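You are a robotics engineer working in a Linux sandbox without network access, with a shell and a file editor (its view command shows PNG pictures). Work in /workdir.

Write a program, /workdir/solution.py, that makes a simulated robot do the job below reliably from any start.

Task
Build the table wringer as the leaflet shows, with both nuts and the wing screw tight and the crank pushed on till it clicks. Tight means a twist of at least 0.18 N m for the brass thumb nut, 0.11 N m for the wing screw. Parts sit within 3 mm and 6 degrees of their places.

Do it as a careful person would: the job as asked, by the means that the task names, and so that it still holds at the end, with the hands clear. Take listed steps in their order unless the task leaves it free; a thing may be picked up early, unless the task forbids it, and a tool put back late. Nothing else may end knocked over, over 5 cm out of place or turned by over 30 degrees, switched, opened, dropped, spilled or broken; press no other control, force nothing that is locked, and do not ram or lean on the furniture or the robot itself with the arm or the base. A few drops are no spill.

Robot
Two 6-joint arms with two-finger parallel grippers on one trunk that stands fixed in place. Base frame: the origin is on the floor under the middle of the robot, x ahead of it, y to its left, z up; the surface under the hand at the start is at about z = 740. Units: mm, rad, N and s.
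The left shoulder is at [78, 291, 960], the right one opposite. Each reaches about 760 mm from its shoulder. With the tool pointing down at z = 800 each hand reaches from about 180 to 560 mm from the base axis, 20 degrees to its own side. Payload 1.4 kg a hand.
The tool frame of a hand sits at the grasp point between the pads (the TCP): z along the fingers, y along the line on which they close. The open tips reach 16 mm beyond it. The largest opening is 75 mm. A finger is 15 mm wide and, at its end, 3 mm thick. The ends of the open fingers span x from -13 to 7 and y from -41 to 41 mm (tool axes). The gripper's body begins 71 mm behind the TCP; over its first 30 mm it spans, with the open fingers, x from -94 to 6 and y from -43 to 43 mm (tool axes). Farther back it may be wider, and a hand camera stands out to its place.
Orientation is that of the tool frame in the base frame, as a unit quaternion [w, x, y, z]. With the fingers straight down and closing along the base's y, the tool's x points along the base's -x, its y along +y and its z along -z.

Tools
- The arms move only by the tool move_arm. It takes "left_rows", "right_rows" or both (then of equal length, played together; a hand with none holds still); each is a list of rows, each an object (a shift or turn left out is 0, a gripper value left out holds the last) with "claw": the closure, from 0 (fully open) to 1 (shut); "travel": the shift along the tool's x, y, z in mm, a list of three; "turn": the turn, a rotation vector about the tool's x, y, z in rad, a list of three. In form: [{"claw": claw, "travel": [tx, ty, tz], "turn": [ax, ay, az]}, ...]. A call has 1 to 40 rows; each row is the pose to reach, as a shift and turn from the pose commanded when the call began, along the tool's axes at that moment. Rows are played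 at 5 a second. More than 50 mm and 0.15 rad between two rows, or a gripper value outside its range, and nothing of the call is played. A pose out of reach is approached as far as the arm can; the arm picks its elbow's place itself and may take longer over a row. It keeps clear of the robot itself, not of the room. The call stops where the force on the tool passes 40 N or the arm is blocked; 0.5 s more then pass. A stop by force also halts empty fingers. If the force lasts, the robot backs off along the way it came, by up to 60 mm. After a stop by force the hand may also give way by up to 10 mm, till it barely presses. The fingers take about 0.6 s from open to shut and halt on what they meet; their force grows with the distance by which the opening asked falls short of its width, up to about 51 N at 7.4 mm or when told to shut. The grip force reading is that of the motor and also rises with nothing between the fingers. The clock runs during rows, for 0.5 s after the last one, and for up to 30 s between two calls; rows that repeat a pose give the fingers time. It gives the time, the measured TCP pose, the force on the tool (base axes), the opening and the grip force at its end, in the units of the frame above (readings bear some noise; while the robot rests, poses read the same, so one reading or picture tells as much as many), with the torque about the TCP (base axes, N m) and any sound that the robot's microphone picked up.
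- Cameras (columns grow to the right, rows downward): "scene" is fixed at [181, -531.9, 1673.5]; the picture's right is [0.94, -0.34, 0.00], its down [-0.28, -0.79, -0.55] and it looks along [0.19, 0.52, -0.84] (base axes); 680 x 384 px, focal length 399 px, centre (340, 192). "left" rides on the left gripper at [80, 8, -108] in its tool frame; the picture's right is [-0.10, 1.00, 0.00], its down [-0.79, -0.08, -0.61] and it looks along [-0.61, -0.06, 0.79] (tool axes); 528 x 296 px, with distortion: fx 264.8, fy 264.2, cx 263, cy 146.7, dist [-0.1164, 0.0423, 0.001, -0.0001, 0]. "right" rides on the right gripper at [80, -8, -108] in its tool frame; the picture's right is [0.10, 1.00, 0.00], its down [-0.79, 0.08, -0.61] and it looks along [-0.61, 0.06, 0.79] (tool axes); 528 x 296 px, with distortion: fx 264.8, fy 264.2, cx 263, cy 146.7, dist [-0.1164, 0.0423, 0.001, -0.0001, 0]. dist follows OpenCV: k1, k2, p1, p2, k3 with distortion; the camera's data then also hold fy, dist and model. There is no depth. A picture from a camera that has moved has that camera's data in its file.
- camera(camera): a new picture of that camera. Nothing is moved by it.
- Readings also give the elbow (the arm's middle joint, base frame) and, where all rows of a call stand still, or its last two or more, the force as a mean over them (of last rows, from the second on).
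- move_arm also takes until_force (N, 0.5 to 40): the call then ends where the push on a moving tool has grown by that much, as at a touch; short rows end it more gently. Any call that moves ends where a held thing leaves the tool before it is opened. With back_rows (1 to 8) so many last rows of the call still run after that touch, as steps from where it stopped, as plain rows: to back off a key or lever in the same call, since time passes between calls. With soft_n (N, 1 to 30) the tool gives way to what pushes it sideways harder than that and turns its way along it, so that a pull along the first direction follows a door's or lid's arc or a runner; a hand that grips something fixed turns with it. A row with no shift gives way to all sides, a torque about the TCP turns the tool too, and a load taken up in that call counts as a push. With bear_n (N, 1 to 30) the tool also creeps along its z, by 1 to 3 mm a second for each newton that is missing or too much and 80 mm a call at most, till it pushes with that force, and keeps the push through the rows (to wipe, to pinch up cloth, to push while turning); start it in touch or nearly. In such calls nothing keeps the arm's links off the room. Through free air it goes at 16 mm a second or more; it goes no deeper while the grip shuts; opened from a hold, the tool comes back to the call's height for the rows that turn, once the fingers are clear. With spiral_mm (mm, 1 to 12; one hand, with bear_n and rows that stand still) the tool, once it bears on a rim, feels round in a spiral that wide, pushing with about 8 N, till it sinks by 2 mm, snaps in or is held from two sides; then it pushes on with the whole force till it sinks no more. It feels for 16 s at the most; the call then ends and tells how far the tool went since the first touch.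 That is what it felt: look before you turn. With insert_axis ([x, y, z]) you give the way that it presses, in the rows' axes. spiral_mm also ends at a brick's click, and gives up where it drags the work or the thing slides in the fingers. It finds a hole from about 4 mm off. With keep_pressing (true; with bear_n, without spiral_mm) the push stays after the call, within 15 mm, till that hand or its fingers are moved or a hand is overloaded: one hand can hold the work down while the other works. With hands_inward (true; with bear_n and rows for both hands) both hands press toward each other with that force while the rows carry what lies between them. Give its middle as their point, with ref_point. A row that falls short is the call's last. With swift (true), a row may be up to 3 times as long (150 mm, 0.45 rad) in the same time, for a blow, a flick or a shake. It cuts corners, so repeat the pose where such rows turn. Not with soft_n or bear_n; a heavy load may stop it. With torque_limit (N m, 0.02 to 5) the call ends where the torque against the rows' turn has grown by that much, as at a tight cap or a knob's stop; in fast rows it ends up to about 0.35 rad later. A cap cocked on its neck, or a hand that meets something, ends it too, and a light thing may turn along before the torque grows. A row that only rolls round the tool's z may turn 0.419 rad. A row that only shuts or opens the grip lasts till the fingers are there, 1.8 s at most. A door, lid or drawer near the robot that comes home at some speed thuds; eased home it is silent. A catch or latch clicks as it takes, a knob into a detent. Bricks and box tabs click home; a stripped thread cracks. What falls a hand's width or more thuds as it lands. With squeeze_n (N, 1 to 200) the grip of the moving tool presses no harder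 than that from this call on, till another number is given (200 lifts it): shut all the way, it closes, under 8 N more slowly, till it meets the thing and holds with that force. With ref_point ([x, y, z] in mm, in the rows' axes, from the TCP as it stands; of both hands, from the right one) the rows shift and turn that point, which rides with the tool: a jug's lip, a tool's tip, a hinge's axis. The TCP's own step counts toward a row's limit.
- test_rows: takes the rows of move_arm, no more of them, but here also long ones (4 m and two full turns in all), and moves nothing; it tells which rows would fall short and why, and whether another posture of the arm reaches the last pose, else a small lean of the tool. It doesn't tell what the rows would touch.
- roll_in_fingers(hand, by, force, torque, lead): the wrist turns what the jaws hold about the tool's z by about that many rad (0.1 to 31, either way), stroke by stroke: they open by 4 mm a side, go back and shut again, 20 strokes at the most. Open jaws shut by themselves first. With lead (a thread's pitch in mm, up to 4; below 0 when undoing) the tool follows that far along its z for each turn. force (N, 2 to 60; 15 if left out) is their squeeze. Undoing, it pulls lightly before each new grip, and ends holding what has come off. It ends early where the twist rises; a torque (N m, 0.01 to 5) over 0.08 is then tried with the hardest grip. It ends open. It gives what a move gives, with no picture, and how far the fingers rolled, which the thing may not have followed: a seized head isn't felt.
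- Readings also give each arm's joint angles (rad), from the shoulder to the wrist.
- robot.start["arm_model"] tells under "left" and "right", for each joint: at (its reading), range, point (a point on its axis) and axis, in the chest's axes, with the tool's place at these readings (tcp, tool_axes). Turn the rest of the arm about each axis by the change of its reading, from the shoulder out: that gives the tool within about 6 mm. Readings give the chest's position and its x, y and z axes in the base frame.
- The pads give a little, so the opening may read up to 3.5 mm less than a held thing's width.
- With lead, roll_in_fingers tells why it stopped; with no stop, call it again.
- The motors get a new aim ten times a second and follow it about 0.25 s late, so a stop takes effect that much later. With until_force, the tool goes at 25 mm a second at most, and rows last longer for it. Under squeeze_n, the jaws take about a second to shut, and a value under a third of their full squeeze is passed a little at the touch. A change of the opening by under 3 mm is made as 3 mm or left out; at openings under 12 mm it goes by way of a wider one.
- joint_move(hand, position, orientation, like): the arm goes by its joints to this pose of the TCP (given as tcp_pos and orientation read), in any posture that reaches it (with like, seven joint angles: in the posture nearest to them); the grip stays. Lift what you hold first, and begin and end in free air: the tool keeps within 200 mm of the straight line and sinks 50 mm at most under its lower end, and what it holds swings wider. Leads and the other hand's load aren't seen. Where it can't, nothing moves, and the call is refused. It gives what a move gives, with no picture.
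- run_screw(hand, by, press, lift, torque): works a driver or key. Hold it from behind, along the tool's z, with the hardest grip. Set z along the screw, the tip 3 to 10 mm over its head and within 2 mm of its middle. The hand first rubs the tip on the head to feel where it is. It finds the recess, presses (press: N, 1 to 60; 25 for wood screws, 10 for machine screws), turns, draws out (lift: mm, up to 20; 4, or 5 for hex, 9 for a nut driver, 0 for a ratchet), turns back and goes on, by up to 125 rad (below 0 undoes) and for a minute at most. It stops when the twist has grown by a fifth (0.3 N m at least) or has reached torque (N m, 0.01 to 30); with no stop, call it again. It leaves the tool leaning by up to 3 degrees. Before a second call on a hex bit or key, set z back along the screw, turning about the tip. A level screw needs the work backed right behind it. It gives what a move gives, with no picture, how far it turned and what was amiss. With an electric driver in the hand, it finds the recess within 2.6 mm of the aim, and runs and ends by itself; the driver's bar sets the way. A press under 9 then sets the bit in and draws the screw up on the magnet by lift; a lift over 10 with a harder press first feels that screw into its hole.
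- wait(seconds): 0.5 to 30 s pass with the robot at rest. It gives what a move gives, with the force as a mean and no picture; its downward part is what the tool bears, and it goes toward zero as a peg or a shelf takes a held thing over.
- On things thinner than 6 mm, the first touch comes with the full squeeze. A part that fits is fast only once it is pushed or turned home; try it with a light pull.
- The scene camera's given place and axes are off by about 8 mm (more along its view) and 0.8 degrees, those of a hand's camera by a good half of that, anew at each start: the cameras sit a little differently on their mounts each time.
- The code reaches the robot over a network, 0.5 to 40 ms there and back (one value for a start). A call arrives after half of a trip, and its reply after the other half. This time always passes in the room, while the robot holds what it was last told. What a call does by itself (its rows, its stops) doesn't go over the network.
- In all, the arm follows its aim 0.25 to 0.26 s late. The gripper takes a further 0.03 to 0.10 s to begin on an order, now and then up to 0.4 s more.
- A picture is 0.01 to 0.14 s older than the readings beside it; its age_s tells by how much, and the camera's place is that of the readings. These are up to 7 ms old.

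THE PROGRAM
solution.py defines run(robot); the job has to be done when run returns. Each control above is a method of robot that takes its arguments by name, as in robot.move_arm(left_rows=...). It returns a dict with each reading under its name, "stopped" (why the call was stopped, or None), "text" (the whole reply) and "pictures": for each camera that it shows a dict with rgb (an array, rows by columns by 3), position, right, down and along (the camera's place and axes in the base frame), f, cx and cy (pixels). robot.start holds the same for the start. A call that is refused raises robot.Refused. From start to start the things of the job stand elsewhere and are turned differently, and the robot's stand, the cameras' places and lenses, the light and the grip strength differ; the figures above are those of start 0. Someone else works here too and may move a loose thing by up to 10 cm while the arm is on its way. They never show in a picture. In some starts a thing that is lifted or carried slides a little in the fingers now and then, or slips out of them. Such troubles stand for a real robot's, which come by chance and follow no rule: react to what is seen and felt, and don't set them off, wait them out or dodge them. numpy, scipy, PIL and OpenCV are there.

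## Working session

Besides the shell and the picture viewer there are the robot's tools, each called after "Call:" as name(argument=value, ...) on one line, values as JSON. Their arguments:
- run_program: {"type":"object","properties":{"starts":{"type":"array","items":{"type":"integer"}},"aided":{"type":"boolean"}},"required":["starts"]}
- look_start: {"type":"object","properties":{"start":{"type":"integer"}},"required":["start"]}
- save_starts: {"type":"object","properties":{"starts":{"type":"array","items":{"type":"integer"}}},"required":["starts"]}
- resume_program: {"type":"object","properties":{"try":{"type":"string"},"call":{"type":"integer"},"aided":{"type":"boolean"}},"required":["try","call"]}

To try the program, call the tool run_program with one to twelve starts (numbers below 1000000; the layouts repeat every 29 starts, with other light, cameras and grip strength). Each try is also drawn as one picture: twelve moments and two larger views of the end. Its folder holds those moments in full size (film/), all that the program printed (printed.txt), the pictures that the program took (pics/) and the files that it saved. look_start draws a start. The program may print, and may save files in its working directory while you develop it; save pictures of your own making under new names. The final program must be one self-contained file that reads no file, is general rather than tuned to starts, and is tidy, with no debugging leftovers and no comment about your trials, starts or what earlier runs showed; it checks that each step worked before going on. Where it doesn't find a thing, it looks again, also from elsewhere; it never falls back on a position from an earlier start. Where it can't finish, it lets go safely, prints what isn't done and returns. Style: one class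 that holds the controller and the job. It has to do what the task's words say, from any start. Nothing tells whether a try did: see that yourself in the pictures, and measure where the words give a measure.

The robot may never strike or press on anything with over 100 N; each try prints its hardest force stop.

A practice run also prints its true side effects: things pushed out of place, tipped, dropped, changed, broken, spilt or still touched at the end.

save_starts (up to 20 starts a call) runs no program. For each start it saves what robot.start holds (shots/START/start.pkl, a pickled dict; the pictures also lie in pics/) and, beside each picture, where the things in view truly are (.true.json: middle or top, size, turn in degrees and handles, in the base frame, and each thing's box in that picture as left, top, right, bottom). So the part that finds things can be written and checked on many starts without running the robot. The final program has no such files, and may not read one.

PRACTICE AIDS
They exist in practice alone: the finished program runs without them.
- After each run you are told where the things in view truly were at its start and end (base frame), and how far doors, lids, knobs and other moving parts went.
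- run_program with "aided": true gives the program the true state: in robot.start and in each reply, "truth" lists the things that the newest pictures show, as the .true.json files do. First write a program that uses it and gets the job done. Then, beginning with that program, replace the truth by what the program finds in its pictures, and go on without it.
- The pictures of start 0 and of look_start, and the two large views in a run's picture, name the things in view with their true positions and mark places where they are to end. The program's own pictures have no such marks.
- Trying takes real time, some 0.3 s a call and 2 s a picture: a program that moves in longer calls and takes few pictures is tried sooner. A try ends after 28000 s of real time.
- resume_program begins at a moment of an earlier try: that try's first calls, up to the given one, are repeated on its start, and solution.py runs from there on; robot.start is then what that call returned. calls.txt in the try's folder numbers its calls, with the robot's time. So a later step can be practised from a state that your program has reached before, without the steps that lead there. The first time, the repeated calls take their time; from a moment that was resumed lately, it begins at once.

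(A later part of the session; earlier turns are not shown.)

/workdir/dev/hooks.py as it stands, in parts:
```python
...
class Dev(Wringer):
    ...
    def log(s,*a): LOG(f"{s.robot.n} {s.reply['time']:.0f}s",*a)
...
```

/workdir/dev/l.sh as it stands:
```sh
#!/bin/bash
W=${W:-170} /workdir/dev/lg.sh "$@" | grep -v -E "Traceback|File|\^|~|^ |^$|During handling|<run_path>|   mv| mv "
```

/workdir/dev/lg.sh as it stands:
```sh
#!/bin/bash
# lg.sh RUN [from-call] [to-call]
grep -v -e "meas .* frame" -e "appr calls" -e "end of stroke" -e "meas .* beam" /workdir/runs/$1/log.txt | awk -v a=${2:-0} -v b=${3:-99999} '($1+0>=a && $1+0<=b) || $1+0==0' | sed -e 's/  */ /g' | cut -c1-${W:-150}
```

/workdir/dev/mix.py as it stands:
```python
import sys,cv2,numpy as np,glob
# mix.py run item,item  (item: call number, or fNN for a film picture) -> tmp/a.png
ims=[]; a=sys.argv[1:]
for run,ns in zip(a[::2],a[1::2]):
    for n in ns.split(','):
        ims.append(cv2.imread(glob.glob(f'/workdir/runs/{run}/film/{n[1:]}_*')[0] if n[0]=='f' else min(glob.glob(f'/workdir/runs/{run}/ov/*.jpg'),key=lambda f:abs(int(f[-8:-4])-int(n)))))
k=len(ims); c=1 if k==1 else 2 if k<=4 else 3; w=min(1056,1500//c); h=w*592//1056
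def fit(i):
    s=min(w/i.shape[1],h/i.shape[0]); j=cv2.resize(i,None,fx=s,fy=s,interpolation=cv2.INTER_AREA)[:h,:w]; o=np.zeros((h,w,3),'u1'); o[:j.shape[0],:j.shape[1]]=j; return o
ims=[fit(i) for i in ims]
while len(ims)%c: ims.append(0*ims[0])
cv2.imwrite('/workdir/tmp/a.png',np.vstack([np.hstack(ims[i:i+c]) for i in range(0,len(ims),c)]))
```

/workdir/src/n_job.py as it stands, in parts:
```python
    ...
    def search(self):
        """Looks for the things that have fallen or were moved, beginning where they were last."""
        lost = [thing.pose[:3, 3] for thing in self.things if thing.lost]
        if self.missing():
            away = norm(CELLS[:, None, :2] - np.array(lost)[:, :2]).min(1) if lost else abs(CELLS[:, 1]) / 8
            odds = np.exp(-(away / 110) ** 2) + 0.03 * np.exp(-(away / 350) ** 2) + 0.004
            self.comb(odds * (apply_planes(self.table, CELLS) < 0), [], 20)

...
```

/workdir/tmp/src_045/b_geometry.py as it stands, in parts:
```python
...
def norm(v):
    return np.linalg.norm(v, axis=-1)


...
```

Call:
run_program(starts=[290,291,292,293,294,295,296,297,298,299])

```text
start 290: the program ran to its end; ended at 2070 s after 1202 calls; force stops 0; side effects: none; picture: runs/050_start290/film.png
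truly, at the start (base frame, mm): wringer frame middle [526.0, 91.0, 849.0], turned 67.0 degrees; drip pan middle [339.0, 459.0, 750.0], turned -113.0 degrees; bronze bearing middle [317.0, 242.0, 751.0], turned -118.0 degrees; pressure block middle [446.0, -363.0, 753.0], turned 83.0 degrees; bronze bearing middle [497.0, 273.0, 751.0], turned -80.0 degrees; pressure block middle [262.0, -145.0, 753.0], turned -23.0 degrees; wooden roller middle [493.0, 433.0, 770.0], turned -11.0 degrees; top roller middle [575.0, 427.0, 770.0], turned 169.0 degrees; leaf spring middle [354.0, 53.0, 750.0], turned -90.0 degrees; top beam middle [294.0, 88.0, 750.0], turned -93.0 degrees; feed board middle [471.0, -166.0, 746.0], turned -87.0 degrees; cloth guide middle [267.0, -210.0, 751.0], turned 142.0 degrees; steel collar middle [532.0, -188.0, 746.0], turned -20.0 degrees; feed board middle [597.0, -189.0, 746.0], turned -85.0 degrees; cloth guide middle [489.0, -281.0, 751.0], turned 111.0 degrees; brass thumb nut middle [306.0, -91.0, 748.0], turned 50.0 degrees
truly, at the end (base frame, mm): wringer frame middle [384.0, 140.0, 849.0], turned 34.0 degrees; drip pan middle [388.0, 143.0, 764.0], turned -146.0 degrees; wooden roller middle [395.0, 148.0, 820.0], turned 124.0 degrees; top roller middle [386.0, 143.0, 864.0], turned 124.0 degrees; top beam middle [387.0, 143.0, 926.0], turned -146.0 degrees; feed board middle [355.0, 192.0, 834.0], turned -146.0 degrees; cloth guide middle [370.0, 62.0, 851.0], turned 73.0 degrees; steel collar middle [296.0, 101.0, 938.0], turned 43.0 degrees; feed board middle [420.0, 94.0, 834.0], turned -146.0 degrees; cloth guide middle [469.0, 129.0, 851.0], turned 11.0 degrees; brass thumb nut middle [295.0, 101.0, 952.0], turned -31.0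 degrees; brass thumb nut middle [480.0, 185.0, 952.0], turned 21.0 degrees; wing screw middle [387.0, 143.0, 937.0], turned -44.0 degrees; crank middle [514.0, 229.0, 790.0], turned -59.0 degrees; screw stand middle [405.0, -276.0, 759.0], turned -90.0 degrees; roller rest middle [535.0, 435.0, 747.0], turned -101.0 degrees
BUILT

start 291: the program ran to its end; ended at 2155 s after 1245 calls; force stops 0; side effects: none; picture: runs/050_start291/film.png
truly, at the start (base frame, mm): wringer frame middle [414.0, -19.0, 849.0], turned -81.0 degrees; drip pan middle [278.0, 380.0, 750.0], turned 66.0 degrees; bronze bearing middle [229.0, 237.0, 751.0], turned 37.0 degrees; pressure block middle [356.0, -503.0, 753.0], turned -40.0 degrees; bronze bearing middle [282.0, 115.0, 751.0], turned -121.0 degrees; pressure block middle [248.0, -227.0, 753.0], turned -9.0 degrees; wooden roller middle [447.0, 258.0, 770.0], turned 21.0 degrees; top roller middle [520.0, 297.0, 770.0], turned -159.0 degrees; leaf spring middle [303.0, -53.0, 750.0], turned -91.0 degrees; top beam middle [227.0, -42.0, 750.0], turned -82.0 degrees; steel collar middle [478.0, -195.0, 746.0], turned -112.0 degrees; feed board middle [409.0, -251.0, 746.0], turned -95.0 degrees; cloth guide middle [267.0, -399.0, 751.0], turned 169.0 degrees; steel collar middle [349.0, -556.0, 746.0], turned 2.0 degrees; feed board middle [671.0, -291.0, 746.0], turned -176.0 degrees; cloth guide middle [507.0, -501.0, 751.0], turned 98.0 degrees
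truly, at the end (base frame, mm): wringer frame middle [377.0, 9.0, 849.0], turned -133.0 degrees; drip pan middle [374.0, 6.0, 764.0], turned 47.0 degrees; pressure block middle [306.0, -67.0, 876.0], turned -133.0 degrees; wooden roller middle [368.0, 0.0, 820.0], turned -43.0 degrees; leaf spring middle [374.0, 7.0, 895.0], turned 47.0 degrees; top beam middle [374.0, 6.0, 926.0], turned 47.0 degrees; feed board middle [416.0, -34.0, 834.0], turned -133.0 degrees; cloth guide middle [291.0, 1.0, 851.0], turned -114.0 degrees; feed board middle [332.0, 45.0, 834.0], turned -133.0 degrees; cloth guide middle [372.0, 89.0, 851.0], turned -169.0 degrees; brass thumb nut middle [294.0, -56.0, 952.0], turned -136.0 degrees; brass thumb nut middle [454.0, 67.0, 952.0], turned -1.0 degrees; wing screw middle [374.0, 6.0, 937.0], turned 180.0 degrees; screw stand middle [355.0, -426.0, 759.0], turned -90.0 degrees
Setback: the bearing is not where it was.
BUILT

start 292: the program ran to its end; ended at 1409 s after 546 calls; force stops 0; side effects: none; picture: runs/050_start292/film.png
truly, at the start (base frame, mm): wringer frame middle [517.0, 167.0, 849.0], turned 163.0 degrees; drip pan middle [381.0, 448.0, 750.0], turned -104.0 degrees; bronze bearing middle [274.0, 318.0, 751.0], turned 2.0 degrees; pressure block middle [266.0, -87.0, 753.0], turned -128.0 degrees; bronze bearing middle [354.0, 312.0, 751.0], turned -161.0 degrees; pressure block middle [348.0, -381.0, 753.0], turned -91.0 degrees; wooden roller middle [562.0, 425.0, 770.0], turned 6.0 degrees; top roller middle [643.0, 443.0, 770.0], turned -174.0 degrees; leaf spring middle [353.0, 53.0, 750.0], turned -89.0 degrees; top beam middle [255.0, 127.0, 750.0], turned -87.0 degrees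; steel collar middle [451.0, -386.0, 746.0], turned -74.0 degrees; feed board middle [619.0, -300.0, 746.0], turned 177.0 degrees; cloth guide middle [598.0, -235.0, 751.0], turned 24.0 degrees; steel collar middle [418.0, -39.0, 746.0], turned 70.0 degrees; feed board middle [570.0, -115.0, 746.0], turned -25.0 degrees; cloth guide middle [591.0, 31.0, 751.0], turned -145.0 degrees
truly, at the end (base frame, mm): wringer frame middle [509.0, 229.0, 849.0], turned 137.0 degrees; drip pan middle [379.0, 576.0, 750.0], turned -89.0 degrees; bronze bearing middle [274.0, 318.0, 751.0], turned 2.0 degrees; pressure block middle [266.0, -87.0, 753.0], turned -128.0 degrees; bronze bearing middle [492.0, 451.0, 753.0], turned 131.0 degrees; wooden roller middle [562.0, 425.0, 770.0], turned 6.0 degrees; top roller middle [643.0, 443.0, 770.0], turned -174.0 degrees; leaf spring middle [353.0, -117.0, 750.0], turned -60.0 degrees; top beam middle [259.0, 573.0, 750.0], turned 90.0 degrees; feed board middle [619.0, -300.0, 746.0], turned 177.0 degrees; cloth guide middle [598.0, -235.0, 751.0], turned 24.0 degrees; steel collar middle [418.0, -39.0, 746.0], turned 70.0 degrees; feed board middle [570.0, -115.0, 746.0], turned -25.0 degrees; cloth guide middle [591.0, 31.0, 751.0], turned -145.0 degrees; brass thumb nut middle [454.0, -174.0, 748.0], turned 19.0 degrees; brass thumb nut middle [559.0, -21.0, 748.0], turned 64.0 degrees
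Setback: the bearing is not where it was.
Setback: the bearing slipped in the fingers.
Setback: not found: bearing.
Setback: not found: bearing.
Setback: not found: bearing.
Setback: not found: bearing.
Setback: not found: bearing.
Setback: not found: bearing.
Setback: not found: bearing.
Setback: not found: bearing.
CRASH <run_path>.Setback: not found: bearing

start 293: the program ran to its end; ended at 2251 s after 1200 calls; force stops 0; side effects: mg board1 is still touched; picture: runs/050_start293/film.png
truly, at the start (base frame, mm): wringer frame middle [526.0, 74.0, 849.0], turned 171.0 degrees; drip pan middle [378.0, 450.0, 750.0], turned -60.0 degrees; bronze bearing middle [336.0, 251.0, 751.0], turned 95.0 degrees; pressure block middle [395.0, -150.0, 753.0], turned 42.0 degrees; bronze bearing middle [391.0, -84.0, 751.0], turned -77.0 degrees; pressure block middle [283.0, -118.0, 753.0], turned 163.0 degrees; wooden roller middle [537.0, 392.0, 770.0], turned 5.0 degrees; top roller middle [618.0, 409.0, 770.0], turned -175.0 degrees; leaf spring middle [336.0, 19.0, 750.0], turned -93.0 degrees; top beam middle [266.0, 30.0, 750.0], turned -91.0 degrees; steel collar middle [291.0, -316.0, 746.0], turned -30.0 degrees; feed board middle [457.0, -192.0, 746.0], turned -90.0 degrees; cloth guide middle [536.0, -93.0, 751.0], turned -128.0 degrees; steel collar middle [460.0, -337.0, 746.0], turned -28.0 degrees; feed board middle [551.0, -235.0, 746.0], turned -84.0 degrees; cloth guide middle [714.0, -320.0, 751.0], turned 170.0 degrees
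truly, at the end (base frame, mm): wringer frame middle [331.0, 101.0, 849.0], turned -127.0 degrees; drip pan middle [328.0, 97.0, 764.0], turned -126.0 degrees; pressure block middle [388.0, 177.0, 876.0], turned -127.0 degrees; leaf spring middle [330.0, 98.0, 895.0], turned -127.0 degrees; top beam middle [328.0, 98.0, 926.0], turned -127.0 degrees; steel collar middle [255.0, 27.0, 938.0], turned -22.0 degrees; feed board middle [374.0, 61.0, 834.0], turned -127.0 degrees; cloth guide middle [536.0, -93.0, 751.0], turned -128.0 degrees; steel collar middle [401.0, 167.0, 938.0], turned -65.0 degrees; feed board middle [405.0, -316.0, 807.0], turned 0.0 degrees; cloth guide middle [714.0, -320.0, 751.0], turned 170.0 degrees; brass thumb nut middle [255.0, 27.0, 952.0], turned -140.0 degrees; brass thumb nut middle [401.0, 167.0, 952.0], turned 169.0 degrees; wing screw middle [328.0, 98.0, 937.0], turned -156.0 degrees; screw stand middle [399.0, -320.0, 759.0], turned -88.0 degrees
Setback: the spring slipped in the fingers.
Setback: the beam slipped in the fingers.
Setback: the pan has slid in the fingers.
Setback: the pan has slid in the fingers.
Setback: the screw is not where it was.
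Setback: the right hand finds no clear way.
Setback: the board slipped in the fingers.
Setback: the board slipped in the fingers.
Setback: there is no place to put down the board.
Setback: there is no place to put down the board.
Setback: there is no place to put down the board.
Setback: there is no place to put down the board.
Setback: there is no place to put down the board.
Setback: there is no place to put down the board.
Setback: there is no place to put down the board.
CRASH <run_path>.Setback: there is no place to put down the board

start 294: the program ran to its end; ended at 2234 s after 1254 calls; force stops 0; side effects: none; picture: runs/050_start294/film.png
truly, at the start (base frame, mm): wringer frame middle [571.0, 16.0, 849.0], turned -105.0 degrees; drip pan middle [383.0, 407.0, 750.0], turned -25.0 degrees; bronze bearing middle [353.0, 157.0, 751.0], turned 6.0 degrees; pressure block middle [551.0, -412.0, 753.0], turned 122.0 degrees; bronze bearing middle [736.0, 242.0, 751.0], turned 37.0 degrees; pressure block middle [296.0, -408.0, 753.0], turned -96.0 degrees; wooden roller middle [532.0, 307.0, 770.0], turned 1.0 degrees; top roller middle [614.0, 318.0, 770.0], turned -179.0 degrees; leaf spring middle [404.0, -37.0, 750.0], turned 92.0 degrees; top beam middle [313.0, -51.0, 750.0], turned -93.0 degrees; steel collar middle [371.0, -417.0, 746.0], turned 154.0 degrees; feed board middle [492.0, -252.0, 746.0], turned -84.0 degrees; cloth guide middle [414.0, -256.0, 751.0], turned 61.0 degrees; steel collar middle [558.0, -308.0, 746.0], turned -22.0 degrees; feed board middle [697.0, -497.0, 746.0], turned -167.0 degrees; cloth guide middle [403.0, -186.0, 751.0], turned 80.0 degrees
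truly, at the end (base frame, mm): wringer frame middle [399.0, 22.0, 849.0], turned -141.0 degrees; drip pan middle [395.0, 19.0, 764.0], turned 39.0 degrees; pressure block middle [317.0, -44.0, 877.0], turned -141.0 degrees; wooden roller middle [388.0, 14.0, 820.0], turned 129.0 degrees; top roller middle [397.0, 19.0, 864.0], turned -51.0 degrees; leaf spring middle [396.0, 21.0, 895.0], turned 39.0 degrees; top beam middle [395.0, 19.0, 926.0], turned 39.0 degrees; feed board middle [430.0, -27.0, 834.0], turned 39.0 degrees; cloth guide middle [406.0, 101.0, 851.0], turned 144.0 degrees; feed board middle [359.0, 63.0, 834.0], turned -141.0 degrees; cloth guide middle [312.0, 26.0, 851.0], turned -122.0 degrees; brass thumb nut middle [306.0, -31.0, 952.0], turned -58.0 degrees; brass thumb nut middle [483.0, 68.0, 952.0], turned -79.0 degrees; wing screw middle [395.0, 19.0, 937.0], turned 68.0 degrees; crank middle [275.0, -76.0, 790.0], turned 128.0 degrees; screw stand middle [455.0, -375.0, 759.0], turned -90.0 degrees
BUILT

start 295: the program ran to its end; ended at 2118 s after 1224 calls; force stops 0; side effects: none; picture: runs/050_start295/film.png
truly, at the start (base frame, mm): wringer frame middle [497.0, 169.0, 849.0], turned 91.0 degrees; drip pan middle [352.0, 475.0, 750.0], turned -95.0 degrees; bronze bearing middle [372.0, 233.0, 751.0], turned 77.0 degrees; pressure block middle [547.0, 5.0, 753.0], turned 55.0 degrees; bronze bearing middle [297.0, 334.0, 751.0], turned -20.0 degrees; pressure block middle [278.0, -39.0, 753.0], turned -156.0 degrees; wooden roller middle [498.0, 497.0, 770.0], turned -8.0 degrees; top roller middle [581.0, 495.0, 770.0], turned 172.0 degrees; leaf spring middle [385.0, 80.0, 750.0], turned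 -81.0 degrees; top beam middle [268.0, 145.0, 750.0], turned -94.0 degrees; steel collar middle [593.0, -45.0, 746.0], turned -10.0 degrees; feed board middle [316.0, -127.0, 746.0], turned -159.0 degrees; cloth guide middle [699.0, -113.0, 751.0], turned 72.0 degrees; steel collar middle [265.0, -316.0, 746.0], turned 122.0 degrees; feed board middle [501.0, -134.0, 746.0], turned 70.0 degrees; cloth guide middle [640.0, -244.0, 751.0], turned 138.0 degrees
truly, at the end (base frame, mm): wringer frame middle [367.0, 171.0, 849.0], turned 46.0 degrees; drip pan middle [371.0, 175.0, 764.0], turned -134.0 degrees; pressure block middle [303.0, 102.0, 876.0], turned 47.0 degrees; bronze bearing middle [440.0, 247.0, 809.0], turned -133.0 degrees; wooden roller middle [376.0, 181.0, 820.0], turned -44.0 degrees; top roller middle [371.0, 174.0, 864.0], turned 137.0 degrees; leaf spring middle [371.0, 174.0, 895.0], turned 47.0 degrees; top beam middle [370.0, 175.0, 926.0], turned -134.0 degrees; steel collar middle [290.0, 114.0, 938.0], turned 7.0 degrees; feed board middle [329.0, 214.0, 834.0], turned -134.0 degrees; steel collar middle [451.0, 236.0, 938.0], turned 124.0 degrees; feed board middle [413.0, 134.0, 834.0], turned 47.0 degrees; brass thumb nut middle [452.0, 235.0, 952.0], turned 172.0 degrees; brass thumb nut middle [290.0, 113.0, 952.0], turned -68.0 degrees; wing screw middle [370.0, 175.0, 937.0], turned -35.0 degrees; crank middle [478.0, 284.0, 790.0], turned -44.0 degrees
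Setback: the bearing slipped in the fingers.
Setback: the beam is not where it was.
BUILT

start 296: the program ran to its end; ended at 2030 s after 1085 calls; force stops 0; side effects: mg board1 is still touched; picture: runs/050_start296/film.png
truly, at the start (base frame, mm): wringer frame middle [402.0, 94.0, 849.0], turned 91.0 degrees; drip pan middle [243.0, 402.0, 750.0], turned -179.0 degrees; bronze bearing middle [298.0, 277.0, 751.0], turned 19.0 degrees; pressure block middle [284.0, -94.0, 753.0], turned 148.0 degrees; bronze bearing middle [300.0, 488.0, 751.0], turned -80.0 degrees; pressure block middle [334.0, -383.0, 753.0], turned 50.0 degrees; wooden roller middle [411.0, 413.0, 770.0], turned -9.0 degrees; top roller middle [494.0, 410.0, 770.0], turned 171.0 degrees; leaf spring middle [297.0, 109.0, 750.0], turned -95.0 degrees; top beam middle [231.0, 155.0, 750.0], turned -93.0 degrees; steel collar middle [218.0, -58.0, 746.0], turned 95.0 degrees; feed board middle [588.0, 8.0, 746.0], turned 78.0 degrees; cloth guide middle [500.0, -359.0, 751.0], turned -139.0 degrees; steel collar middle [355.0, -86.0, 746.0], turned -165.0 degrees; feed board middle [488.0, -201.0, 746.0], turned -89.0 degrees; cloth guide middle [424.0, -377.0, 751.0], turned -104.0 degrees
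truly, at the end (base frame, mm): wringer frame middle [389.0, 120.0, 849.0], turned 35.0 degrees; drip pan middle [393.0, 122.0, 764.0], turned 35.0 degrees; pressure block middle [311.0, 65.0, 877.0], turned -145.0 degrees; bronze bearing middle [475.0, 180.0, 809.0], turned -145.0 degrees; pressure block middle [474.0, 180.0, 877.0], turned 35.0 degrees; wooden roller middle [402.0, 128.0, 820.0], turned -55.0 degrees; top roller middle [392.0, 123.0, 864.0], turned 125.0 degrees; leaf spring middle [392.0, 121.0, 895.0], turned 35.0 degrees; top beam middle [395.0, 123.0, 926.0], turned -145.0 degrees; feed board middle [588.0, 8.0, 746.0], turned 78.0 degrees; cloth guide middle [500.0, -359.0, 751.0], turned -139.0 degrees; steel collar middle [485.0, 167.0, 938.0], turned 14.0 degrees; feed board middle [362.0, 169.0, 864.0], turned -143.0 degrees; cloth guide middle [424.0, -377.0, 751.0], turned -104.0 degrees; brass thumb nut middle [485.0, 167.0, 952.0], turned 39.0 degrees; wing screw middle [395.0, 123.0, 937.0], turned 6.0 degrees
Setback: the spring slipped in the fingers.
Setback: the block is not where it was.
Setback: the spring slipped in the fingers.
Setback: the spring slipped in the fingers.
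Setback: the board slipped in the fingers.
Setback: there is no place to put down the board.
Setback: there is no place to put down the board.
Setback: there is no place to put down the board.
Setback: there is no place to put down the board.
Setback: there is no place to put down the board.
Setback: there is no place to put down the board.
Setback: there is no place to put down the board.
Setback: there is no place to put down the board.
Setback: there is no place to put down the board.
CRASH <run_path>.Setback: there is no place to put down the board

start 297: the program ran to its end; ended at 3261 s after 1552 calls; force stops 0; side effects: none; picture: runs/050_start297/film.png
truly, at the start (base frame, mm): wringer frame middle [465.0, 65.0, 849.0], turned -68.0 degrees; drip pan middle [318.0, 445.0, 750.0], turned -88.0 degrees; bronze bearing middle [250.0, 306.0, 751.0], turned -148.0 degrees; pressure block middle [261.0, -222.0, 753.0], turned -66.0 degrees; bronze bearing middle [243.0, 167.0, 751.0], turned -76.0 degrees; pressure block middle [286.0, 238.0, 753.0], turned -2.0 degrees; wooden roller middle [434.0, 364.0, 770.0], turned 0.0 degrees; top roller middle [516.0, 374.0, 770.0], turned -180.0 degrees; leaf spring middle [276.0, 2.0, 750.0], turned -89.0 degrees; top beam middle [201.0, -37.0, 750.0], turned -93.0 degrees; steel collar middle [491.0, -321.0, 746.0], turned 152.0 degrees; feed board middle [380.0, -196.0, 746.0], turned -106.0 degrees; cloth guide middle [623.0, -133.0, 751.0], turned -52.0 degrees; feed board middle [488.0, -208.0, 746.0], turned -82.0 degrees; cloth guide middle [635.0, -230.0, 751.0], turned 28.0 degrees; brass thumb nut middle [466.0, -452.0, 748.0], turned 137.0 degrees
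truly, at the end (base frame, mm): wringer frame middle [359.0, 30.0, 849.0], turned -118.0 degrees; drip pan middle [356.0, 25.0, 764.0], turned 61.0 degrees; wooden roller middle [351.0, 15.0, 820.0], turned -28.0 degrees; leaf spring middle [357.0, 24.0, 895.0], turned -118.0 degrees; top beam middle [357.0, 24.0, 926.0], turned 62.0 degrees; feed board middle [409.0, -1.0, 834.0], turned -118.0 degrees; cloth guide middle [623.0, -133.0, 751.0], turned -52.0 degrees; feed board middle [332.0, 33.0, 783.0], turned -118.0 degrees; cloth guide middle [635.0, -230.0, 751.0], turned 28.0 degrees; brass thumb nut middle [418.0, 106.0, 952.0], turned -13.0 degrees; brass thumb nut middle [296.0, -55.0, 952.0], turned 147.0 degrees; wing screw middle [357.0, 24.0, 937.0], turned 58.0 degrees; crank middle [236.0, -353.0, 752.0], turned 23.0 degrees; screw stand middle [354.0, -326.0, 759.0], turned -90.0 degrees; roller rest middle [475.0, 374.0, 747.0], turned -90.0 degrees
Setback: the spring is not where it was.
Setback: the beam slipped in the fingers.
Setback: the board slipped in the fingers.
Setback: not found: board.
Setback: not found: board.
Setback: not found: board.
Setback: not found: board.
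Setback: not found: board.
Setback: not found: board.
Setback: not found: board.
Setback: not found: board.
Setback: not found: board.
CRASH <run_path>.Setback: not found: board

start 298: the program ran to its end; ended at 2264 s after 1294 calls; force stops 0; side effects: none; picture: runs/050_start298/film.png
truly, at the start (base frame, mm): wringer frame middle [570.0, 263.0, 849.0], turned 98.0 degrees; drip pan middle [329.0, 612.0, 750.0], turned 84.0 degrees; bronze bearing middle [277.0, 335.0, 751.0], turned -21.0 degrees; pressure block middle [441.0, 133.0, 753.0], turned -21.0 degrees; bronze bearing middle [258.0, 278.0, 751.0], turned -148.0 degrees; pressure block middle [401.0, 288.0, 753.0], turned 154.0 degrees; wooden roller middle [481.0, 576.0, 770.0], turned -17.0 degrees; top roller middle [563.0, 562.0, 770.0], turned 163.0 degrees; leaf spring middle [349.0, 204.0, 750.0], turned -92.0 degrees; top beam middle [296.0, 105.0, 750.0], turned -91.0 degrees; steel collar middle [483.0, -173.0, 746.0], turned 168.0 degrees; feed board middle [486.0, 9.0, 746.0], turned -102.0 degrees; cloth guide middle [393.0, -192.0, 751.0], turned 175.0 degrees; steel collar middle [326.0, -49.0, 746.0], turned -108.0 degrees; feed board middle [583.0, -24.0, 746.0], turned 101.0 degrees; cloth guide middle [346.0, -189.0, 751.0], turned -128.0 degrees
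truly, at the end (base frame, mm): wringer frame middle [362.0, 237.0, 849.0], turned 68.0 degrees; drip pan middle [365.0, 240.0, 764.0], turned 68.0 degrees; pressure block middle [327.0, 148.0, 877.0], turned 68.0 degrees; pressure block middle [401.0, 334.0, 876.0], turned 68.0 degrees; wooden roller middle [367.0, 249.0, 820.0], turned 158.0 degrees; top roller middle [364.0, 240.0, 864.0], turned 158.0 degrees; leaf spring middle [367.0, 247.0, 897.0], turned 68.0 degrees; top beam middle [364.0, 241.0, 926.0], turned 68.0 degrees; steel collar middle [417.0, 328.0, 938.0], turned 27.0 degrees; feed board middle [310.0, 263.0, 834.0], turned -112.0 degrees; steel collar middle [313.0, 155.0, 938.0], turned -24.0 degrees; feed board middle [418.0, 221.0, 834.0], turned 69.0 degrees; cloth guide middle [395.0, 164.0, 851.0], turned 74.0 degrees; brass thumb nut middle [312.0, 154.0, 952.0], turned -114.0 degrees; wing screw middle [364.0, 241.0, 937.0], turned -20.0 degrees; crank middle [422.0, 383.0, 790.0], turned -22.0 degrees
Setback: the pan slipped in the fingers.
Setback: the nut slipped in the fingers.
BUILT

start 299: the program ran to its end; ended at 2495 s after 1440 calls; force stops 0; side effects: none; picture: runs/050_start299/film.png
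truly, at the start (base frame, mm): wringer frame middle [516.0, 275.0, 849.0], turned 175.0 degrees; drip pan middle [342.0, 596.0, 750.0], turned -89.0 degrees; bronze bearing middle [286.0, 463.0, 751.0], turned -97.0 degrees; pressure block middle [353.0, 63.0, 753.0], turned -45.0 degrees; bronze bearing middle [640.0, 442.0, 751.0], turned -82.0 degrees; pressure block middle [558.0, 145.0, 753.0], turned -118.0 degrees; wooden roller middle [480.0, 604.0, 770.0], turned 3.0 degrees; top roller middle [562.0, 617.0, 770.0], turned -177.0 degrees; leaf spring middle [346.0, 314.0, 750.0], turned -88.0 degrees; top beam middle [250.0, 312.0, 750.0], turned -92.0 degrees; steel collar middle [295.0, 155.0, 746.0], turned 139.0 degrees; feed board middle [460.0, 6.0, 746.0], turned -95.0 degrees; cloth guide middle [558.0, -153.0, 751.0], turned 161.0 degrees; steel collar middle [639.0, 46.0, 746.0], turned 59.0 degrees; feed board middle [277.0, 38.0, 746.0], turned -90.0 degrees; cloth guide middle [490.0, -139.0, 751.0], turned 153.0 degrees
truly, at the end (base frame, mm): wringer frame middle [389.0, 85.0, 849.0], turned 68.0 degrees; drip pan middle [392.0, 91.0, 764.0], turned 68.0 degrees; pressure block middle [353.0, -3.0, 877.0], turned -112.0 degrees; wooden roller middle [394.0, 97.0, 820.0], turned 158.0 degrees; top roller middle [391.0, 88.0, 864.0], turned 158.0 degrees; leaf spring middle [391.0, 91.0, 895.0], turned 68.0 degrees; top beam middle [391.0, 88.0, 926.0], turned -112.0 degrees; feed board middle [445.0, 68.0, 834.0], turned -112.0 degrees; cloth guide middle [422.0, 13.0, 851.0], turned -28.0 degrees; feed board middle [338.0, 112.0, 834.0], turned -112.0 degrees; cloth guide middle [467.0, 124.0, 851.0], turned -68.0 degrees; brass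 thumb nut middle [444.0, 176.0, 952.0], turned -69.0 degrees; brass thumb nut middle [338.0, 3.0, 952.0], turned -36.0 degrees; wing screw middle [391.0, 88.0, 937.0], turned 51.0 degrees; crank middle [449.0, 231.0, 790.0], turned 161.0 degrees; roller rest middle [521.0, 615.0, 747.0], turned -87.0 degrees
Setback: the crank does not click home.
Setback: the crank does not click home.
Setback: the crank does not click home.
Setback: the crank does not click home.
Setback: the crank does not click home.
BUILT
```

```bash
cd /workdir; for s in 292 293 295 296 297 298; do echo "== $s"; grep -n -B4 -A2 "left the tool" runs/050_start$s/log.txt | grep -E "PLAN|load|left the tool|shut" | cut -d- -f2- | cut -c1-150; done
```

```text
== 292
121 242s   shut 24.7 [-2.2, -0.6, 0.6]
123 244s   load 123 bearing share 0.95 n 75 w 24.7 [-0.2  0.  -0.7] [ 0.  -0.1 -0. ]
56:124 247s   > move_arm | heard: thud stopped in row 16 (left hand): the held thing left the tool; the commanded pose is now the measured one
125 248s   shut 0.0 [2.3, 2.4, 1.8]
== 293
50 97s   shut 11.4 [-1.5, -2.9, 1.7]
52 99s   load 52 spring share 1.00 n 47 w 11.4 [-0.1 -0.1 -0.3] [ 0.2  0.2 -0.5]
12:53 102s   > move_arm | stopped in row 5 (right hand): the held thing left the tool; the commanded pose is now the measured one
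54 103s   shut 0.0 [0.3, 0.2, -1.0]
74 144s PLAN beam right cost 2.0 tilt 10 lean 0 at [ 0.3  0.  10. ] [268.1  28.3 740. ] -> [ 460. -540.  740.] cpu 0.1
81 157s   shut 54.0 [-0.2, 0.1, 3.2]
35:82 159s   > move_arm | stopped in row 7 (right hand): the held thing left the tool; the commanded pose is now the measured one
83 160s   shut 0.0 [1.0, 0.6, -1.3]
639:1171 2204s   > move_arm | stopped in row 1 (right hand): the held thing left the tool; the commanded pose is now the measured one
1172 2205s   shut 0.0 [2.6, 0.3, 0.5]
1193 2240s PLAN board right cost 5.5 tilt 15 lean -25 at [-13.2  -2.9  -0.1] [ 402.4 -315.4  777.5] -> [281.5 130.1 828. ] cpu 0.2
1198 2248s   shut 48.9 [-3.0, 1.4, 5.8]
658:1199 2250s   > move_arm | stopped in row 4 (right hand): the held thing left the tool; the commanded pose is now the measured one
1200 2251s   shut 11.4 [0.1, 0.4, -0.2]
== 295
76 149s PLAN bearing left cost 2.4 tilt 30 lean 0 at [ 0.  0. 15.] [369.3 235.3 740. ] -> [250. 270. 740.] cpu 0.0
82 161s   shut 24.7 [1.3, 0.6, 4.4]
25:83 163s   > move_arm | stopped in row 6 (left hand): the held thing left the tool; the commanded pose is now the measured one
84 164s   shut 0.0 [1.2, -0.5, -0.1]
== 296
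44 55s PLAN spring right cost 2.2 tilt 30 lean 0 at [ 1.5  0.  16.4] [292.9 109.  740. ] -> [ 340. -480.  740.] cpu 0.0
49 96s   shut 11.4 [-1.4, -2.1, 1.8]
12:50 99s   > move_arm | stopped in row 7 (right hand): the held thing left the tool; the commanded pose is now the measured one
51 100s   shut 0.0 [-0.5, -1.1, -0.5]
510 917s   shut 11.4 [-0.5, 0.4, 4.9]
512 919s   load 512 spring share 1.00 n 73 w 11.4 [-0.1  0.  -0.4] [-0.1  1.9  0.2]
277:513 921s   > move_arm | stopped in row 4 (left hand): the held thing left the tool; the commanded pose is now the measured one
514 922s   shut 0.0 [-0.4, 1.2, -0.3]
535 969s PLAN spring left cost 2.2 tilt 10 lean 0 at [ 0.5  0.  16. ] [308.9 450.  740. ] -> [388.8 124.2 885. ] cpu 0.0
541 978s   shut 11.4 [-5.0, -3.5, 3.1]
300:542 980s   > move_arm | stopped in row 5 (left hand): the held thing left the tool; the commanded pose is now the measured one
543 981s   shut 0.0 [0.9, -0.8, -0.1]
1081 2017s   shut 49.3 [-6.1, 13.6, 1.1]
1083 2019s   load 1083 board share 0.94 n 150 w 49.3 [ 1.8  0.2 -1.1] [ 0.2 -0.2 -0. ]
550:1084 2029s   > move_arm | stopped in row 26 (left hand): the held thing left the tool; the commanded pose is now the measured one
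1085 2030s   shut 11.2 [-0.9, 0.9, -0.6]
== 297
96 209s   shut 53.8 [-5.1, 6.8, 3.2]
98 212s   load 98 beam share 0.98 n 170 w 53.8 [ 0.6  0.  -0.1] [-0.1  0.   0.1]
100 220s   load 100 beam share 0.99 n 171 w 53.8 [ 2.7 -0.1  3. ] [-0.1  0.   0.1]
46:101 222s   > move_arm | stopped in row 2 (left hand): the held thing left the tool; the commanded pose is now the measured one
102 223s   shut 0.0 [0.1, 0.1, -0.5]
1048 1887s   load 1048 board share 0.76 n 156 w 47.7 [-0.8  0.5  1.5] [-1.  -1.5  0.2]
1052 1891s   load 1052 board share 0.79 n 158 w 47.7 [-0.1  0.1  0.1] [-0.4 -0.1 -0.1]
497:1060 1898s   > move_arm | stopped in row 2 (right hand): the held thing left the tool; the commanded pose is now the measured one
1061 1900s   shut 0.0 [-0.6, -0.2, 0.3]
== 298
175 367s   shut 2.2 [3.3, 4.9, 3.7]
104:176 369s   > move_arm | stopped in row 8 (left hand): the held thing left the tool; the commanded pose is now the measured one
177 370s   shut 0.0 [-0.4, 0.0, -0.7]
679 1116s PLAN nut left cost 2.1 tilt 10 lean 0 at [ 0.3  0.  11. ] [401.8 -16.3 740. ] -> [408.1 326.6 944. ] cpu 0.1
685 1126s   shut 26.3 [6.5, -4.9, 3.1]
374:686 1128s   > move_arm | stopped in row 7 (left hand): the held thing left the tool; the commanded pose is now the measured one
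687 1129s   shut 0.0 [-5.6, 6.6, -0.7]
```

```bash
cd /workdir; W=170 dev/l.sh 050_start293 1120 1210 | grep -v -E "ARRIVAL" | cut -c1-170; W=170 dev/l.sh 050_start296 1060 1090 | cut -c1-170;  W=170 dev/l.sh 050_start297 1030 1075 | cut -c1-170; ls runs/050_start296/film runs/050_start296/ov | tail -30 | paste -sd' '
```

```text
1125 2117s creep to 5.0 True 2.2,-0.5,19.0 -0.2,0.3,14.0 0.3,-0.2,12.5 -0.2,-0.4,10.7 -0.4,-0.2,6.8 -0.5,-0.5,4.5 F [-5.4, -4.1, 0.7]
1127 2118s creep to -1.0 True -0.5,-0.5,4.5 -0.2,-0.3,2.0 -0.3,-0.4,-0.9 F [6.1, 4.5, 2.7]
1130 2121s GAUGE 1130 board [ 0.4 1.9 -0.8] True 1.00/200 [ 0.1 -0.4 179.8]
1130 2121s CK board cpu 314 rss 442
1130 2121s INSTALL board [ 0. -57.6 88. ]
1130 2121s PLAN board right cost 3.1 tilt 10 lean 0 at [-40.1 0. 11. ] [ 548.7 -238.3 740. ] -> [ 401.7 -315.2 777.5] cpu 1.0
1130 2121s PLAN board right cost 6.0 tilt 15 lean -25 at [-13.2 -2.9 -0.1] [ 401.7 -315.2 777.5] -> [281.4 130.1 828. ] cpu 1.0
1133 2127s meas 1133 board share 0.99 n 190 sur 2 [ 1.6 -0.3 -1.3] [ 0.1 -0. 0.2]
1136 2132s shut 48.9 [8.4, -0.1, 3.2]
1138 2134s load 1138 board share 0.98 n 148 w 48.9 [-0.6 -0. 0.1] [0.4 0.1 0.1]
1140 2138s load 1140 board share 1.00 n 149 w 48.9 [-0.6 0.1 0.8] [ 0.3 -0.2 0.1]
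1145 2145s meas 1145 board share 1.00 n 192 sur 1 [ 0.2 -1.8 0. ] [-0. -0.1 0. ]
1145 2145s PLAN board right cost 5.5 tilt 15 lean -25 at [-13.2 -2.9 -0.1] [ 401.6 -316.8 777.5] -> [281.4 130.1 828. ] cpu 0.3
1148 2148s meas 1148 board share 0.95 n 208 sur 1 [-0.1 1.4 -0.4] [ 0. -0. 0.2]
1152 2155s shut 48.9 [-5.1, -2.1, 3.0]
1154 2157s load 1154 board share 0.96 n 176 w 48.9 [-0.7 0.3 0.9] [-0.5 -0. -0.4]
1154 2157s route cpu 3.0 rows None
1154 2157s route cpu 2.8 rows None
1154 2157s route cpu 2.8 rows None
1154 2157s route cpu 2.9 rows None
1154 2157s route cpu 3.1 rows None
1154 2157s SETBACK the right hand finds no clear way
1154 2157s RECOVER
1156 2173s load 1156 board share 0.97 n 178 w 48.9 [-0.8 0.3 1. ] [-0.7 0.5 -0.3]
1161 2180s meas 1161 board share 0.96 n 204 sur 1 [-0.7 1.6 0.4] [ 0. -0.1 -0.2]
1161 2180s INSTALL board [ 0. -57.6 88. ]
1161 2180s PLAN board right cost 5.5 tilt 15 lean -25 at [-13.2 -2.9 -0.1] [ 400.7 -314.2 777.5] -> [281.5 130.1 828. ] cpu 0.3
1164 2183s meas 1164 board share 0.96 n 201 sur 0 [-0.2 -0.1 -0.3] [-0. 0. 0.]
1168 2189s shut 48.9 [-3.4, -0.6, 4.0]
1170 2191s load 1170 board share 0.96 n 178 w 48.9 [-0. 0.3 1.5] [-1. 0.1 -0.1]
1170 2191s route cpu 2.7 rows None
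1170 2191s route cpu 2.5 rows None
1170 2191s route cpu 2.5 rows None
1170 2191s route cpu 3.1 rows None
1171 2204s > move_arm | stopped in row 1 (right hand): the held thing left the tool; the commanded pose is now the measured one
1172 2205s shut 0.0 [2.6, 0.3, 0.5]
1172 2205s SETBACK the board slipped in the fingers
1172 2205s RECOVER
1177 2213s meas 1175 board share 0.99 n 166 sur 1 [-0.6 -0.3 -1. ] [ 0.1 0.1 -0.2]
1177 2213s meas 1177 board share 1.00 n 176 sur 1 [ 0.3 0.4 -0.9] [0.1 0.1 0.2]
1177 2213s INSTALL board [ 0. -57.6 88. ]
1177 2213s PLAN board right cost 3.1 tilt 10 lean 0 at [-40.1 0. 11. ] [ 493.1 -293.5 740. ] -> [ 401.8 -315.2 777.5] cpu 0.8
1177 2213s PLAN board right cost 6.0 tilt 15 lean -25 at [-13.2 -2.9 -0.1] [ 401.8 -315.2 777.5] -> [281.5 130.1 828. ] cpu 0.8
1181 2223s meas 1181 board share 1.00 n 174 sur 2 [2.1 0.6 0.1] [-0. -0.1 0.4]
1184 2228s shut 49.2 [-5.3, 0.4, 4.2]
1186 2231s load 1186 board share 0.98 n 162 w 49.2 [ 0.1 -0.1 1.6] [ 0.2 -0.2 -0.7]
1188 2234s load 1188 board share 0.99 n 163 w 49.2 [ 0.1 -0. 1.9] [ 0.1 -0.2 -0.7]
1193 2240s meas 1193 board share 0.98 n 191 sur 1 [ 1.1 -0.3 -0. ] [-0. -0.1 0. ]
1193 2240s PLAN board right cost 5.5 tilt 15 lean -25 at [-13.2 -2.9 -0.1] [ 402.4 -315.4 777.5] -> [281.5 130.1 828. ] cpu 0.2
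1196 2244s meas 1196 board share 0.97 n 202 sur 1 [-0.1 0.4 -0.5] [ 0. -0. 0.1]
1198 2248s shut 48.9 [-3.0, 1.4, 5.8]
1199 2250s > move_arm | stopped in row 4 (right hand): the held thing left the tool; the commanded pose is now the measured one
1200 2251s shut 11.4 [0.1, 0.4, -0.2]
1200 2251s SETBACK the board slipped in the fingers
1200 2251s RECOVER
1200 2251s RECOVER
1200 2251s RECOVER
1200 2251s RECOVER
1200 2251s RECOVER
1200 2251s RECOVER
1200 2251s RECOVER
1200 2251s CK crash cpu 350 rss 442
1060 1974s ARRIVAL left [-8.4 -2.4 0.5]
1063 1981s meas 1063 board share 0.95 n 194 sur 1 [ 0.3 0.2 -0.7] [ 0.1 -0. 0. ]
1065 1986s shut 49.1 [7.6, 2.2, 2.1]
1067 1988s load 1067 board share 0.97 n 149 w 49.1 [-0.2 0. 0.5] [ 0.3 -0. -0.1]
1069 1992s load 1069 board share 1.00 n 149 w 49.1 [-0.2 0. 1. ] [ 0.2 -0.2 -0.1]
1074 1999s meas 1074 board share 1.00 n 195 sur 0 [-0.4 -0.3 0.3] [-0. -0.1 0.4]
1074 1999s PLAN board left cost 6.8 tilt 30 lean -25 at [-11.5 -2.6 0.5] [ 349.5 -263. 777.5] -> [355.3 171.1 828. ] cpu 0.6
1078 2012s meas 1078 board share 0.98 n 185 sur 2 [ 2.2 2. -1.1] [ 0.1 -0. 0.5]
1081 2017s shut 49.3 [-6.1, 13.6, 1.1]
1083 2019s load 1083 board share 0.94 n 150 w 49.3 [ 1.8 0.2 -1.1] [ 0.2 -0.2 -0. ]
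1083 2019s route cpu 2.5 rows None
1084 2029s > move_arm | stopped in row 26 (left hand): the held thing left the tool; the commanded pose is now the measured one
1085 2030s shut 11.2 [-0.9, 0.9, -0.6]
1085 2030s SETBACK the board slipped in the fingers
1085 2030s RECOVER
1085 2030s RECOVER
1085 2030s RECOVER
1085 2030s RECOVER
1085 2030s RECOVER
1085 2030s RECOVER
1085 2030s RECOVER
1085 2030s RECOVER
1085 2030s RECOVER
1085 2030s CK crash cpu 211 rss 539
1031 1853s load 1031 board share 1.00 n 159 w 49.0 [1.2 0.1 1.5] [-0.1 2.5 0.3]
1036 1860s meas 1036 board share 0.97 n 193 sur 2 [-1.1 -0.2 0.3] [ 0. -0.2 0.5]
1036 1860s PLAN board right cost 4.4 tilt 0 lean -25 at [-15. -3. -0.3] [ 357.4 -325.6 777.5] -> [295.8 50.5 828. ] cpu 0.3
1039 1863s meas 1039 board share 0.99 n 213 sur 1 [-0.3 -1.5 0.2] [-0.1 0. -0. ]
1043 1870s shut 48.6 [0.0, -0.5, 1.5]
1045 1872s load 1045 board share 0.90 n 148 w 48.6 [ 0.5 0.2 -0.4] [-0.6 0.2 -0.2]
1045 1872s route cpu 2.2 rows None
1045 1872s route cpu 2.2 rows None
1045 1872s route cpu 2.0 rows None
1048 1887s load 1048 board share 0.76 n 156 w 47.7 [-0.8 0.5 1.5] [-1. -1.5 0.2]
1052 1891s load 1052 board share 0.79 n 158 w 47.7 [-0.1 0.1 0.1] [-0.4 -0.1 -0.1]
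1060 1898s > move_arm | stopped in row 2 (right hand): the held thing left the tool; the commanded pose is now the measured one
1061 1900s shut 0.0 [-0.6, -0.2, 0.3]
1061 1900s SETBACK the board slipped in the fingers
1061 1900s RECOVER
1068 1921s ARRIVAL left [-6. -3.8 0.1]
0937.jpg 0937.pkl 0941.jpg 0941.pkl 0947.jpg 0947.pkl 0950.jpg 0950.pkl 0954.jpg 0954.pkl 0968.jpg 0968.pkl 0971.jpg 0971.pkl 0996.jpg 0996.pkl 1025.jpg 1025.pkl 1063.jpg 1063.pkl 1067.jpg 1067.pkl 1069.jpg 1069.pkl 1074.jpg 1074.pkl 1078.jpg 1078.pkl 1083.jpg 1083.pkl
```

View /workdir/runs/050_start296/film.png

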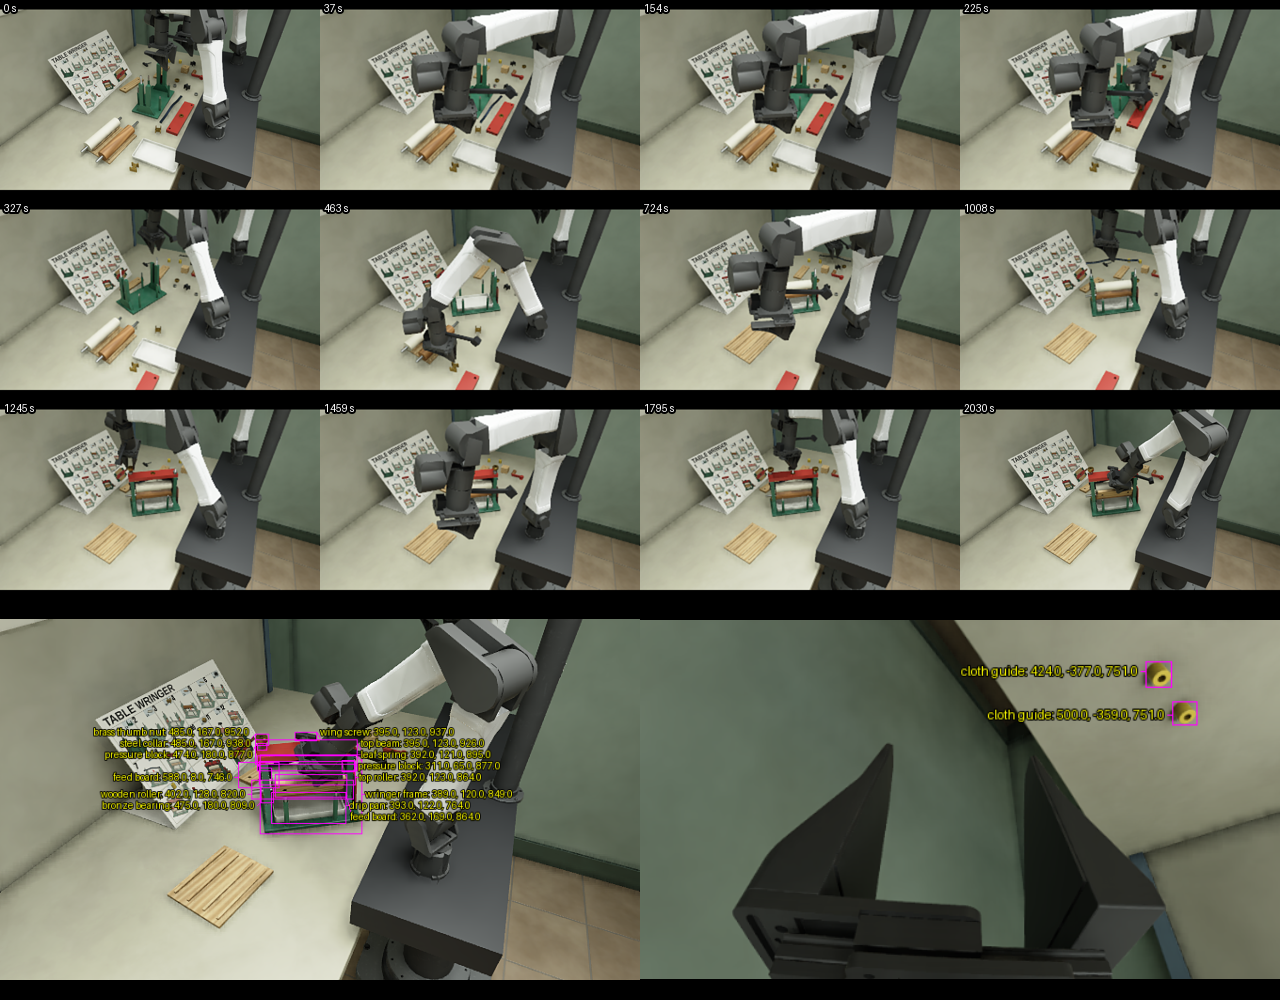

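```bash
cd /workdir; cat > tmp/piv.py <<'E'
import re,glob,collections,numpy as np
R=[]
for f in sorted(glob.glob('/workdir/runs/0[345]*_start*/log.txt')):
    if int(f.split('/')[3][:3]) not in (36,37,38,39,40,41,43,45,50): continue
    plan=None; cur=None
    for l in open(f):
        m=re.search(r'PLAN (.*?) (left|right) cost \S+ tilt (\S+) lean (\S+) at \[(.*?)\]',l)
        if m:
            n=l.split()[0]
            if not(plan and plan[0]==n and plan[1]==m[1]): plan=(n,m[1],int(m[3]),int(m[4]))
            cur=None; continue
        if re.search('SWING|TUG',l): plan=None; cur=None
        if ' shut ' in l and plan and cur is None: cur=dict(run=f.split('/')[3],n=l.split()[0],t=int(l.split()[1][:-1]),kind=plan[1],lean=plan[3],L=[],out=None,end=0); R.append(cur)
        m=re.search(r'load \d+ (.*?) share (\S+) n (\d+) w (\S+) \[(.*?)\] \[(.*?)\]',l)
        if m and cur: cur['L'].append([float(m[2]),float(m[4]),*map(float,m[5].split()),*map(float,m[6].split())])
        if 'left the tool' in l and cur and cur['out'] is None: cur['out']=int(l.split()[1][:-1])-cur['t']
runs=sorted({r['run'] for r in R})
for run in runs:
    X=[r for r in R if r['run']==run]; N=[r for r in X if not r['lean']]; Ln=[r for r in X if r['lean']]
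    def slid(r):
        L=np.array(r['L']); return len(L)>1 and np.linalg.norm(np.diff(L[:,2:5],axis=0),axis=1).max()>2 and r['kind'] in('beam','bearing','block','nut','collar','guide','screw')
    if Ln: print(run,len(N),'out',[(r['kind'],r['out']) for r in N if r['out'] is not None],'slid',sum(map(slid,N)),'| lean',[([l[1] for l in r['L']][::max(len(r['L'])-1,1)],r['out']) for r in Ln])
E
python3 tmp/piv.py; python3 dev/mix.py 050_start297 1045,1048,1052,$(ls runs/050_start297/ov | grep jpg | sed 's/.jpg//' | awk '$1>1060' | head -3 | paste -sd,)
```

```text
038_start111 30 out [] slid 0 | lean [([49.0, 49.0], None), ([49.0, 49.0], None)]
040_start113 30 out [] slid 0 | lean [([49.0, 49.0], None), ([47.4, 47.2], None)]
040_start114 29 out [] slid 0 | lean [([49.0, 49.0], None), ([49.0, 49.0], None)]
040_start122 28 out [('pan', 2), ('crank', 2)] slid 1 | lean [([49.1, 49.1], None), ([49.0, 49.0], None)]
040_start123 25 out [('screw', 170)] slid 0 | lean [([49.0, 49.0], None), ([49.0, 49.0], None)]
040_start124 31 out [] slid 0 | lean [([49.0, 49.0], None), ([49.0, 49.0], None)]
041_start155 33 out [] slid 1 | lean [([48.9, 48.8], None), ([48.8, 48.7], None)]
041_start156 23 out [('spring', 2)] slid 1 | lean [([49.0, 48.3], None)]
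041_start158 29 out [] slid 0 | lean [([49.3, 49.3], None), ([49.0, 49.0], None)]
041_start159 28 out [] slid 0 | lean [([49.3, 49.3], None), ([49.3, 49.0], None)]
041_start161 31 out [] slid 1 | lean [([48.9, 48.9], None), ([49.1, 49.1], None)]
043_start202 28 out [] slid 1 | lean [([49.0, 49.0], None), ([49.0, 49.0], None)]
043_start203 32 out [('bearing', 3), ('spring', 2)] slid 0 | lean [([48.9, 48.9], None), ([49.0, 49.0], None)]
043_start207 26 out [] slid 0 | lean [([49.0, 49.0], None), ([49.0, 48.8], None)]
043_start215 34 out [] slid 0 | lean [([48.9, 48.6], None), ([49.1, 49.1], None)]
043_start222 24 out [] slid 1 | lean [([48.9, 48.9], None), ([], 1)]
043_start223 31 out [] slid 1 | lean [([49.1], 13), ([49.1, 49.1], None), ([49.1, 49.1], None)]
045_start261 30 out [] slid 0 | lean [([49.1, 49.1], None), ([49.0, 49.0], None)]
045_start268 27 out [] slid 0 | lean [([49.0, 49.0], None), ([49.5], 11), ([49.4, 49.4], None)]
045_start272 29 out [] slid 0 | lean [([49.1, 49.0], None), ([49.1, 49.1], None)]
045_start273 35 out [] slid 2 | lean [([49.0, 49.0], None), ([49.0, 49.0], None)]
045_start280 28 out [] slid 0 | lean [([49.2, 49.2], None), ([48.2, 48.2], None)]
045_start283 27 out [('bearing', 2)] slid 1 | lean [([49.0, 48.1], None), ([49.0, 49.0], None)]
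045_start284 28 out [] slid 3 | lean [([48.8, 48.8], None), ([49.1, 49.1], None)]
045_start286 28 out [] slid 0 | lean [([49.0, 49.0], None), ([49.0, 48.8], None)]
050_start290 30 out [] slid 0 | lean [([49.0, 49.0], None), ([49.0, 49.0], None)]
050_start291 28 out [] slid 1 | lean [([48.9, 48.9], None), ([48.9, 48.9], None)]
050_start293 30 out [('spring', 5), ('beam', 2)] slid 0 | lean [([48.9, 48.9], None), ([48.9, 48.9], None), ([48.9], 15), ([], 2)]
050_start294 26 out [] slid 0 | lean [([48.9, 48.9], None), ([49.1, 49.1], None)]
050_start295 32 out [('bearing', 2)] slid 1 | lean [([48.6, 48.6], None), ([49.0, 49.0], None)]
050_start296 26 out [('spring', 3), ('spring', 4), ('spring', 2)] slid 1 | lean [([49.3], 12)]
050_start297 23 out [('beam', 13)] slid 2 | lean [([49.0, 49.0], None), ([48.6, 47.7], 28)]
050_start298 33 out [('pan', 2), ('nut', 2)] slid 1 | lean [([48.5, 48.5], None), ([48.5, 48.5], None)]
050_start299 33 out [] slid 0 | lean [([49.2, 49.2], None), ([49.4, 49.4], None)]
```

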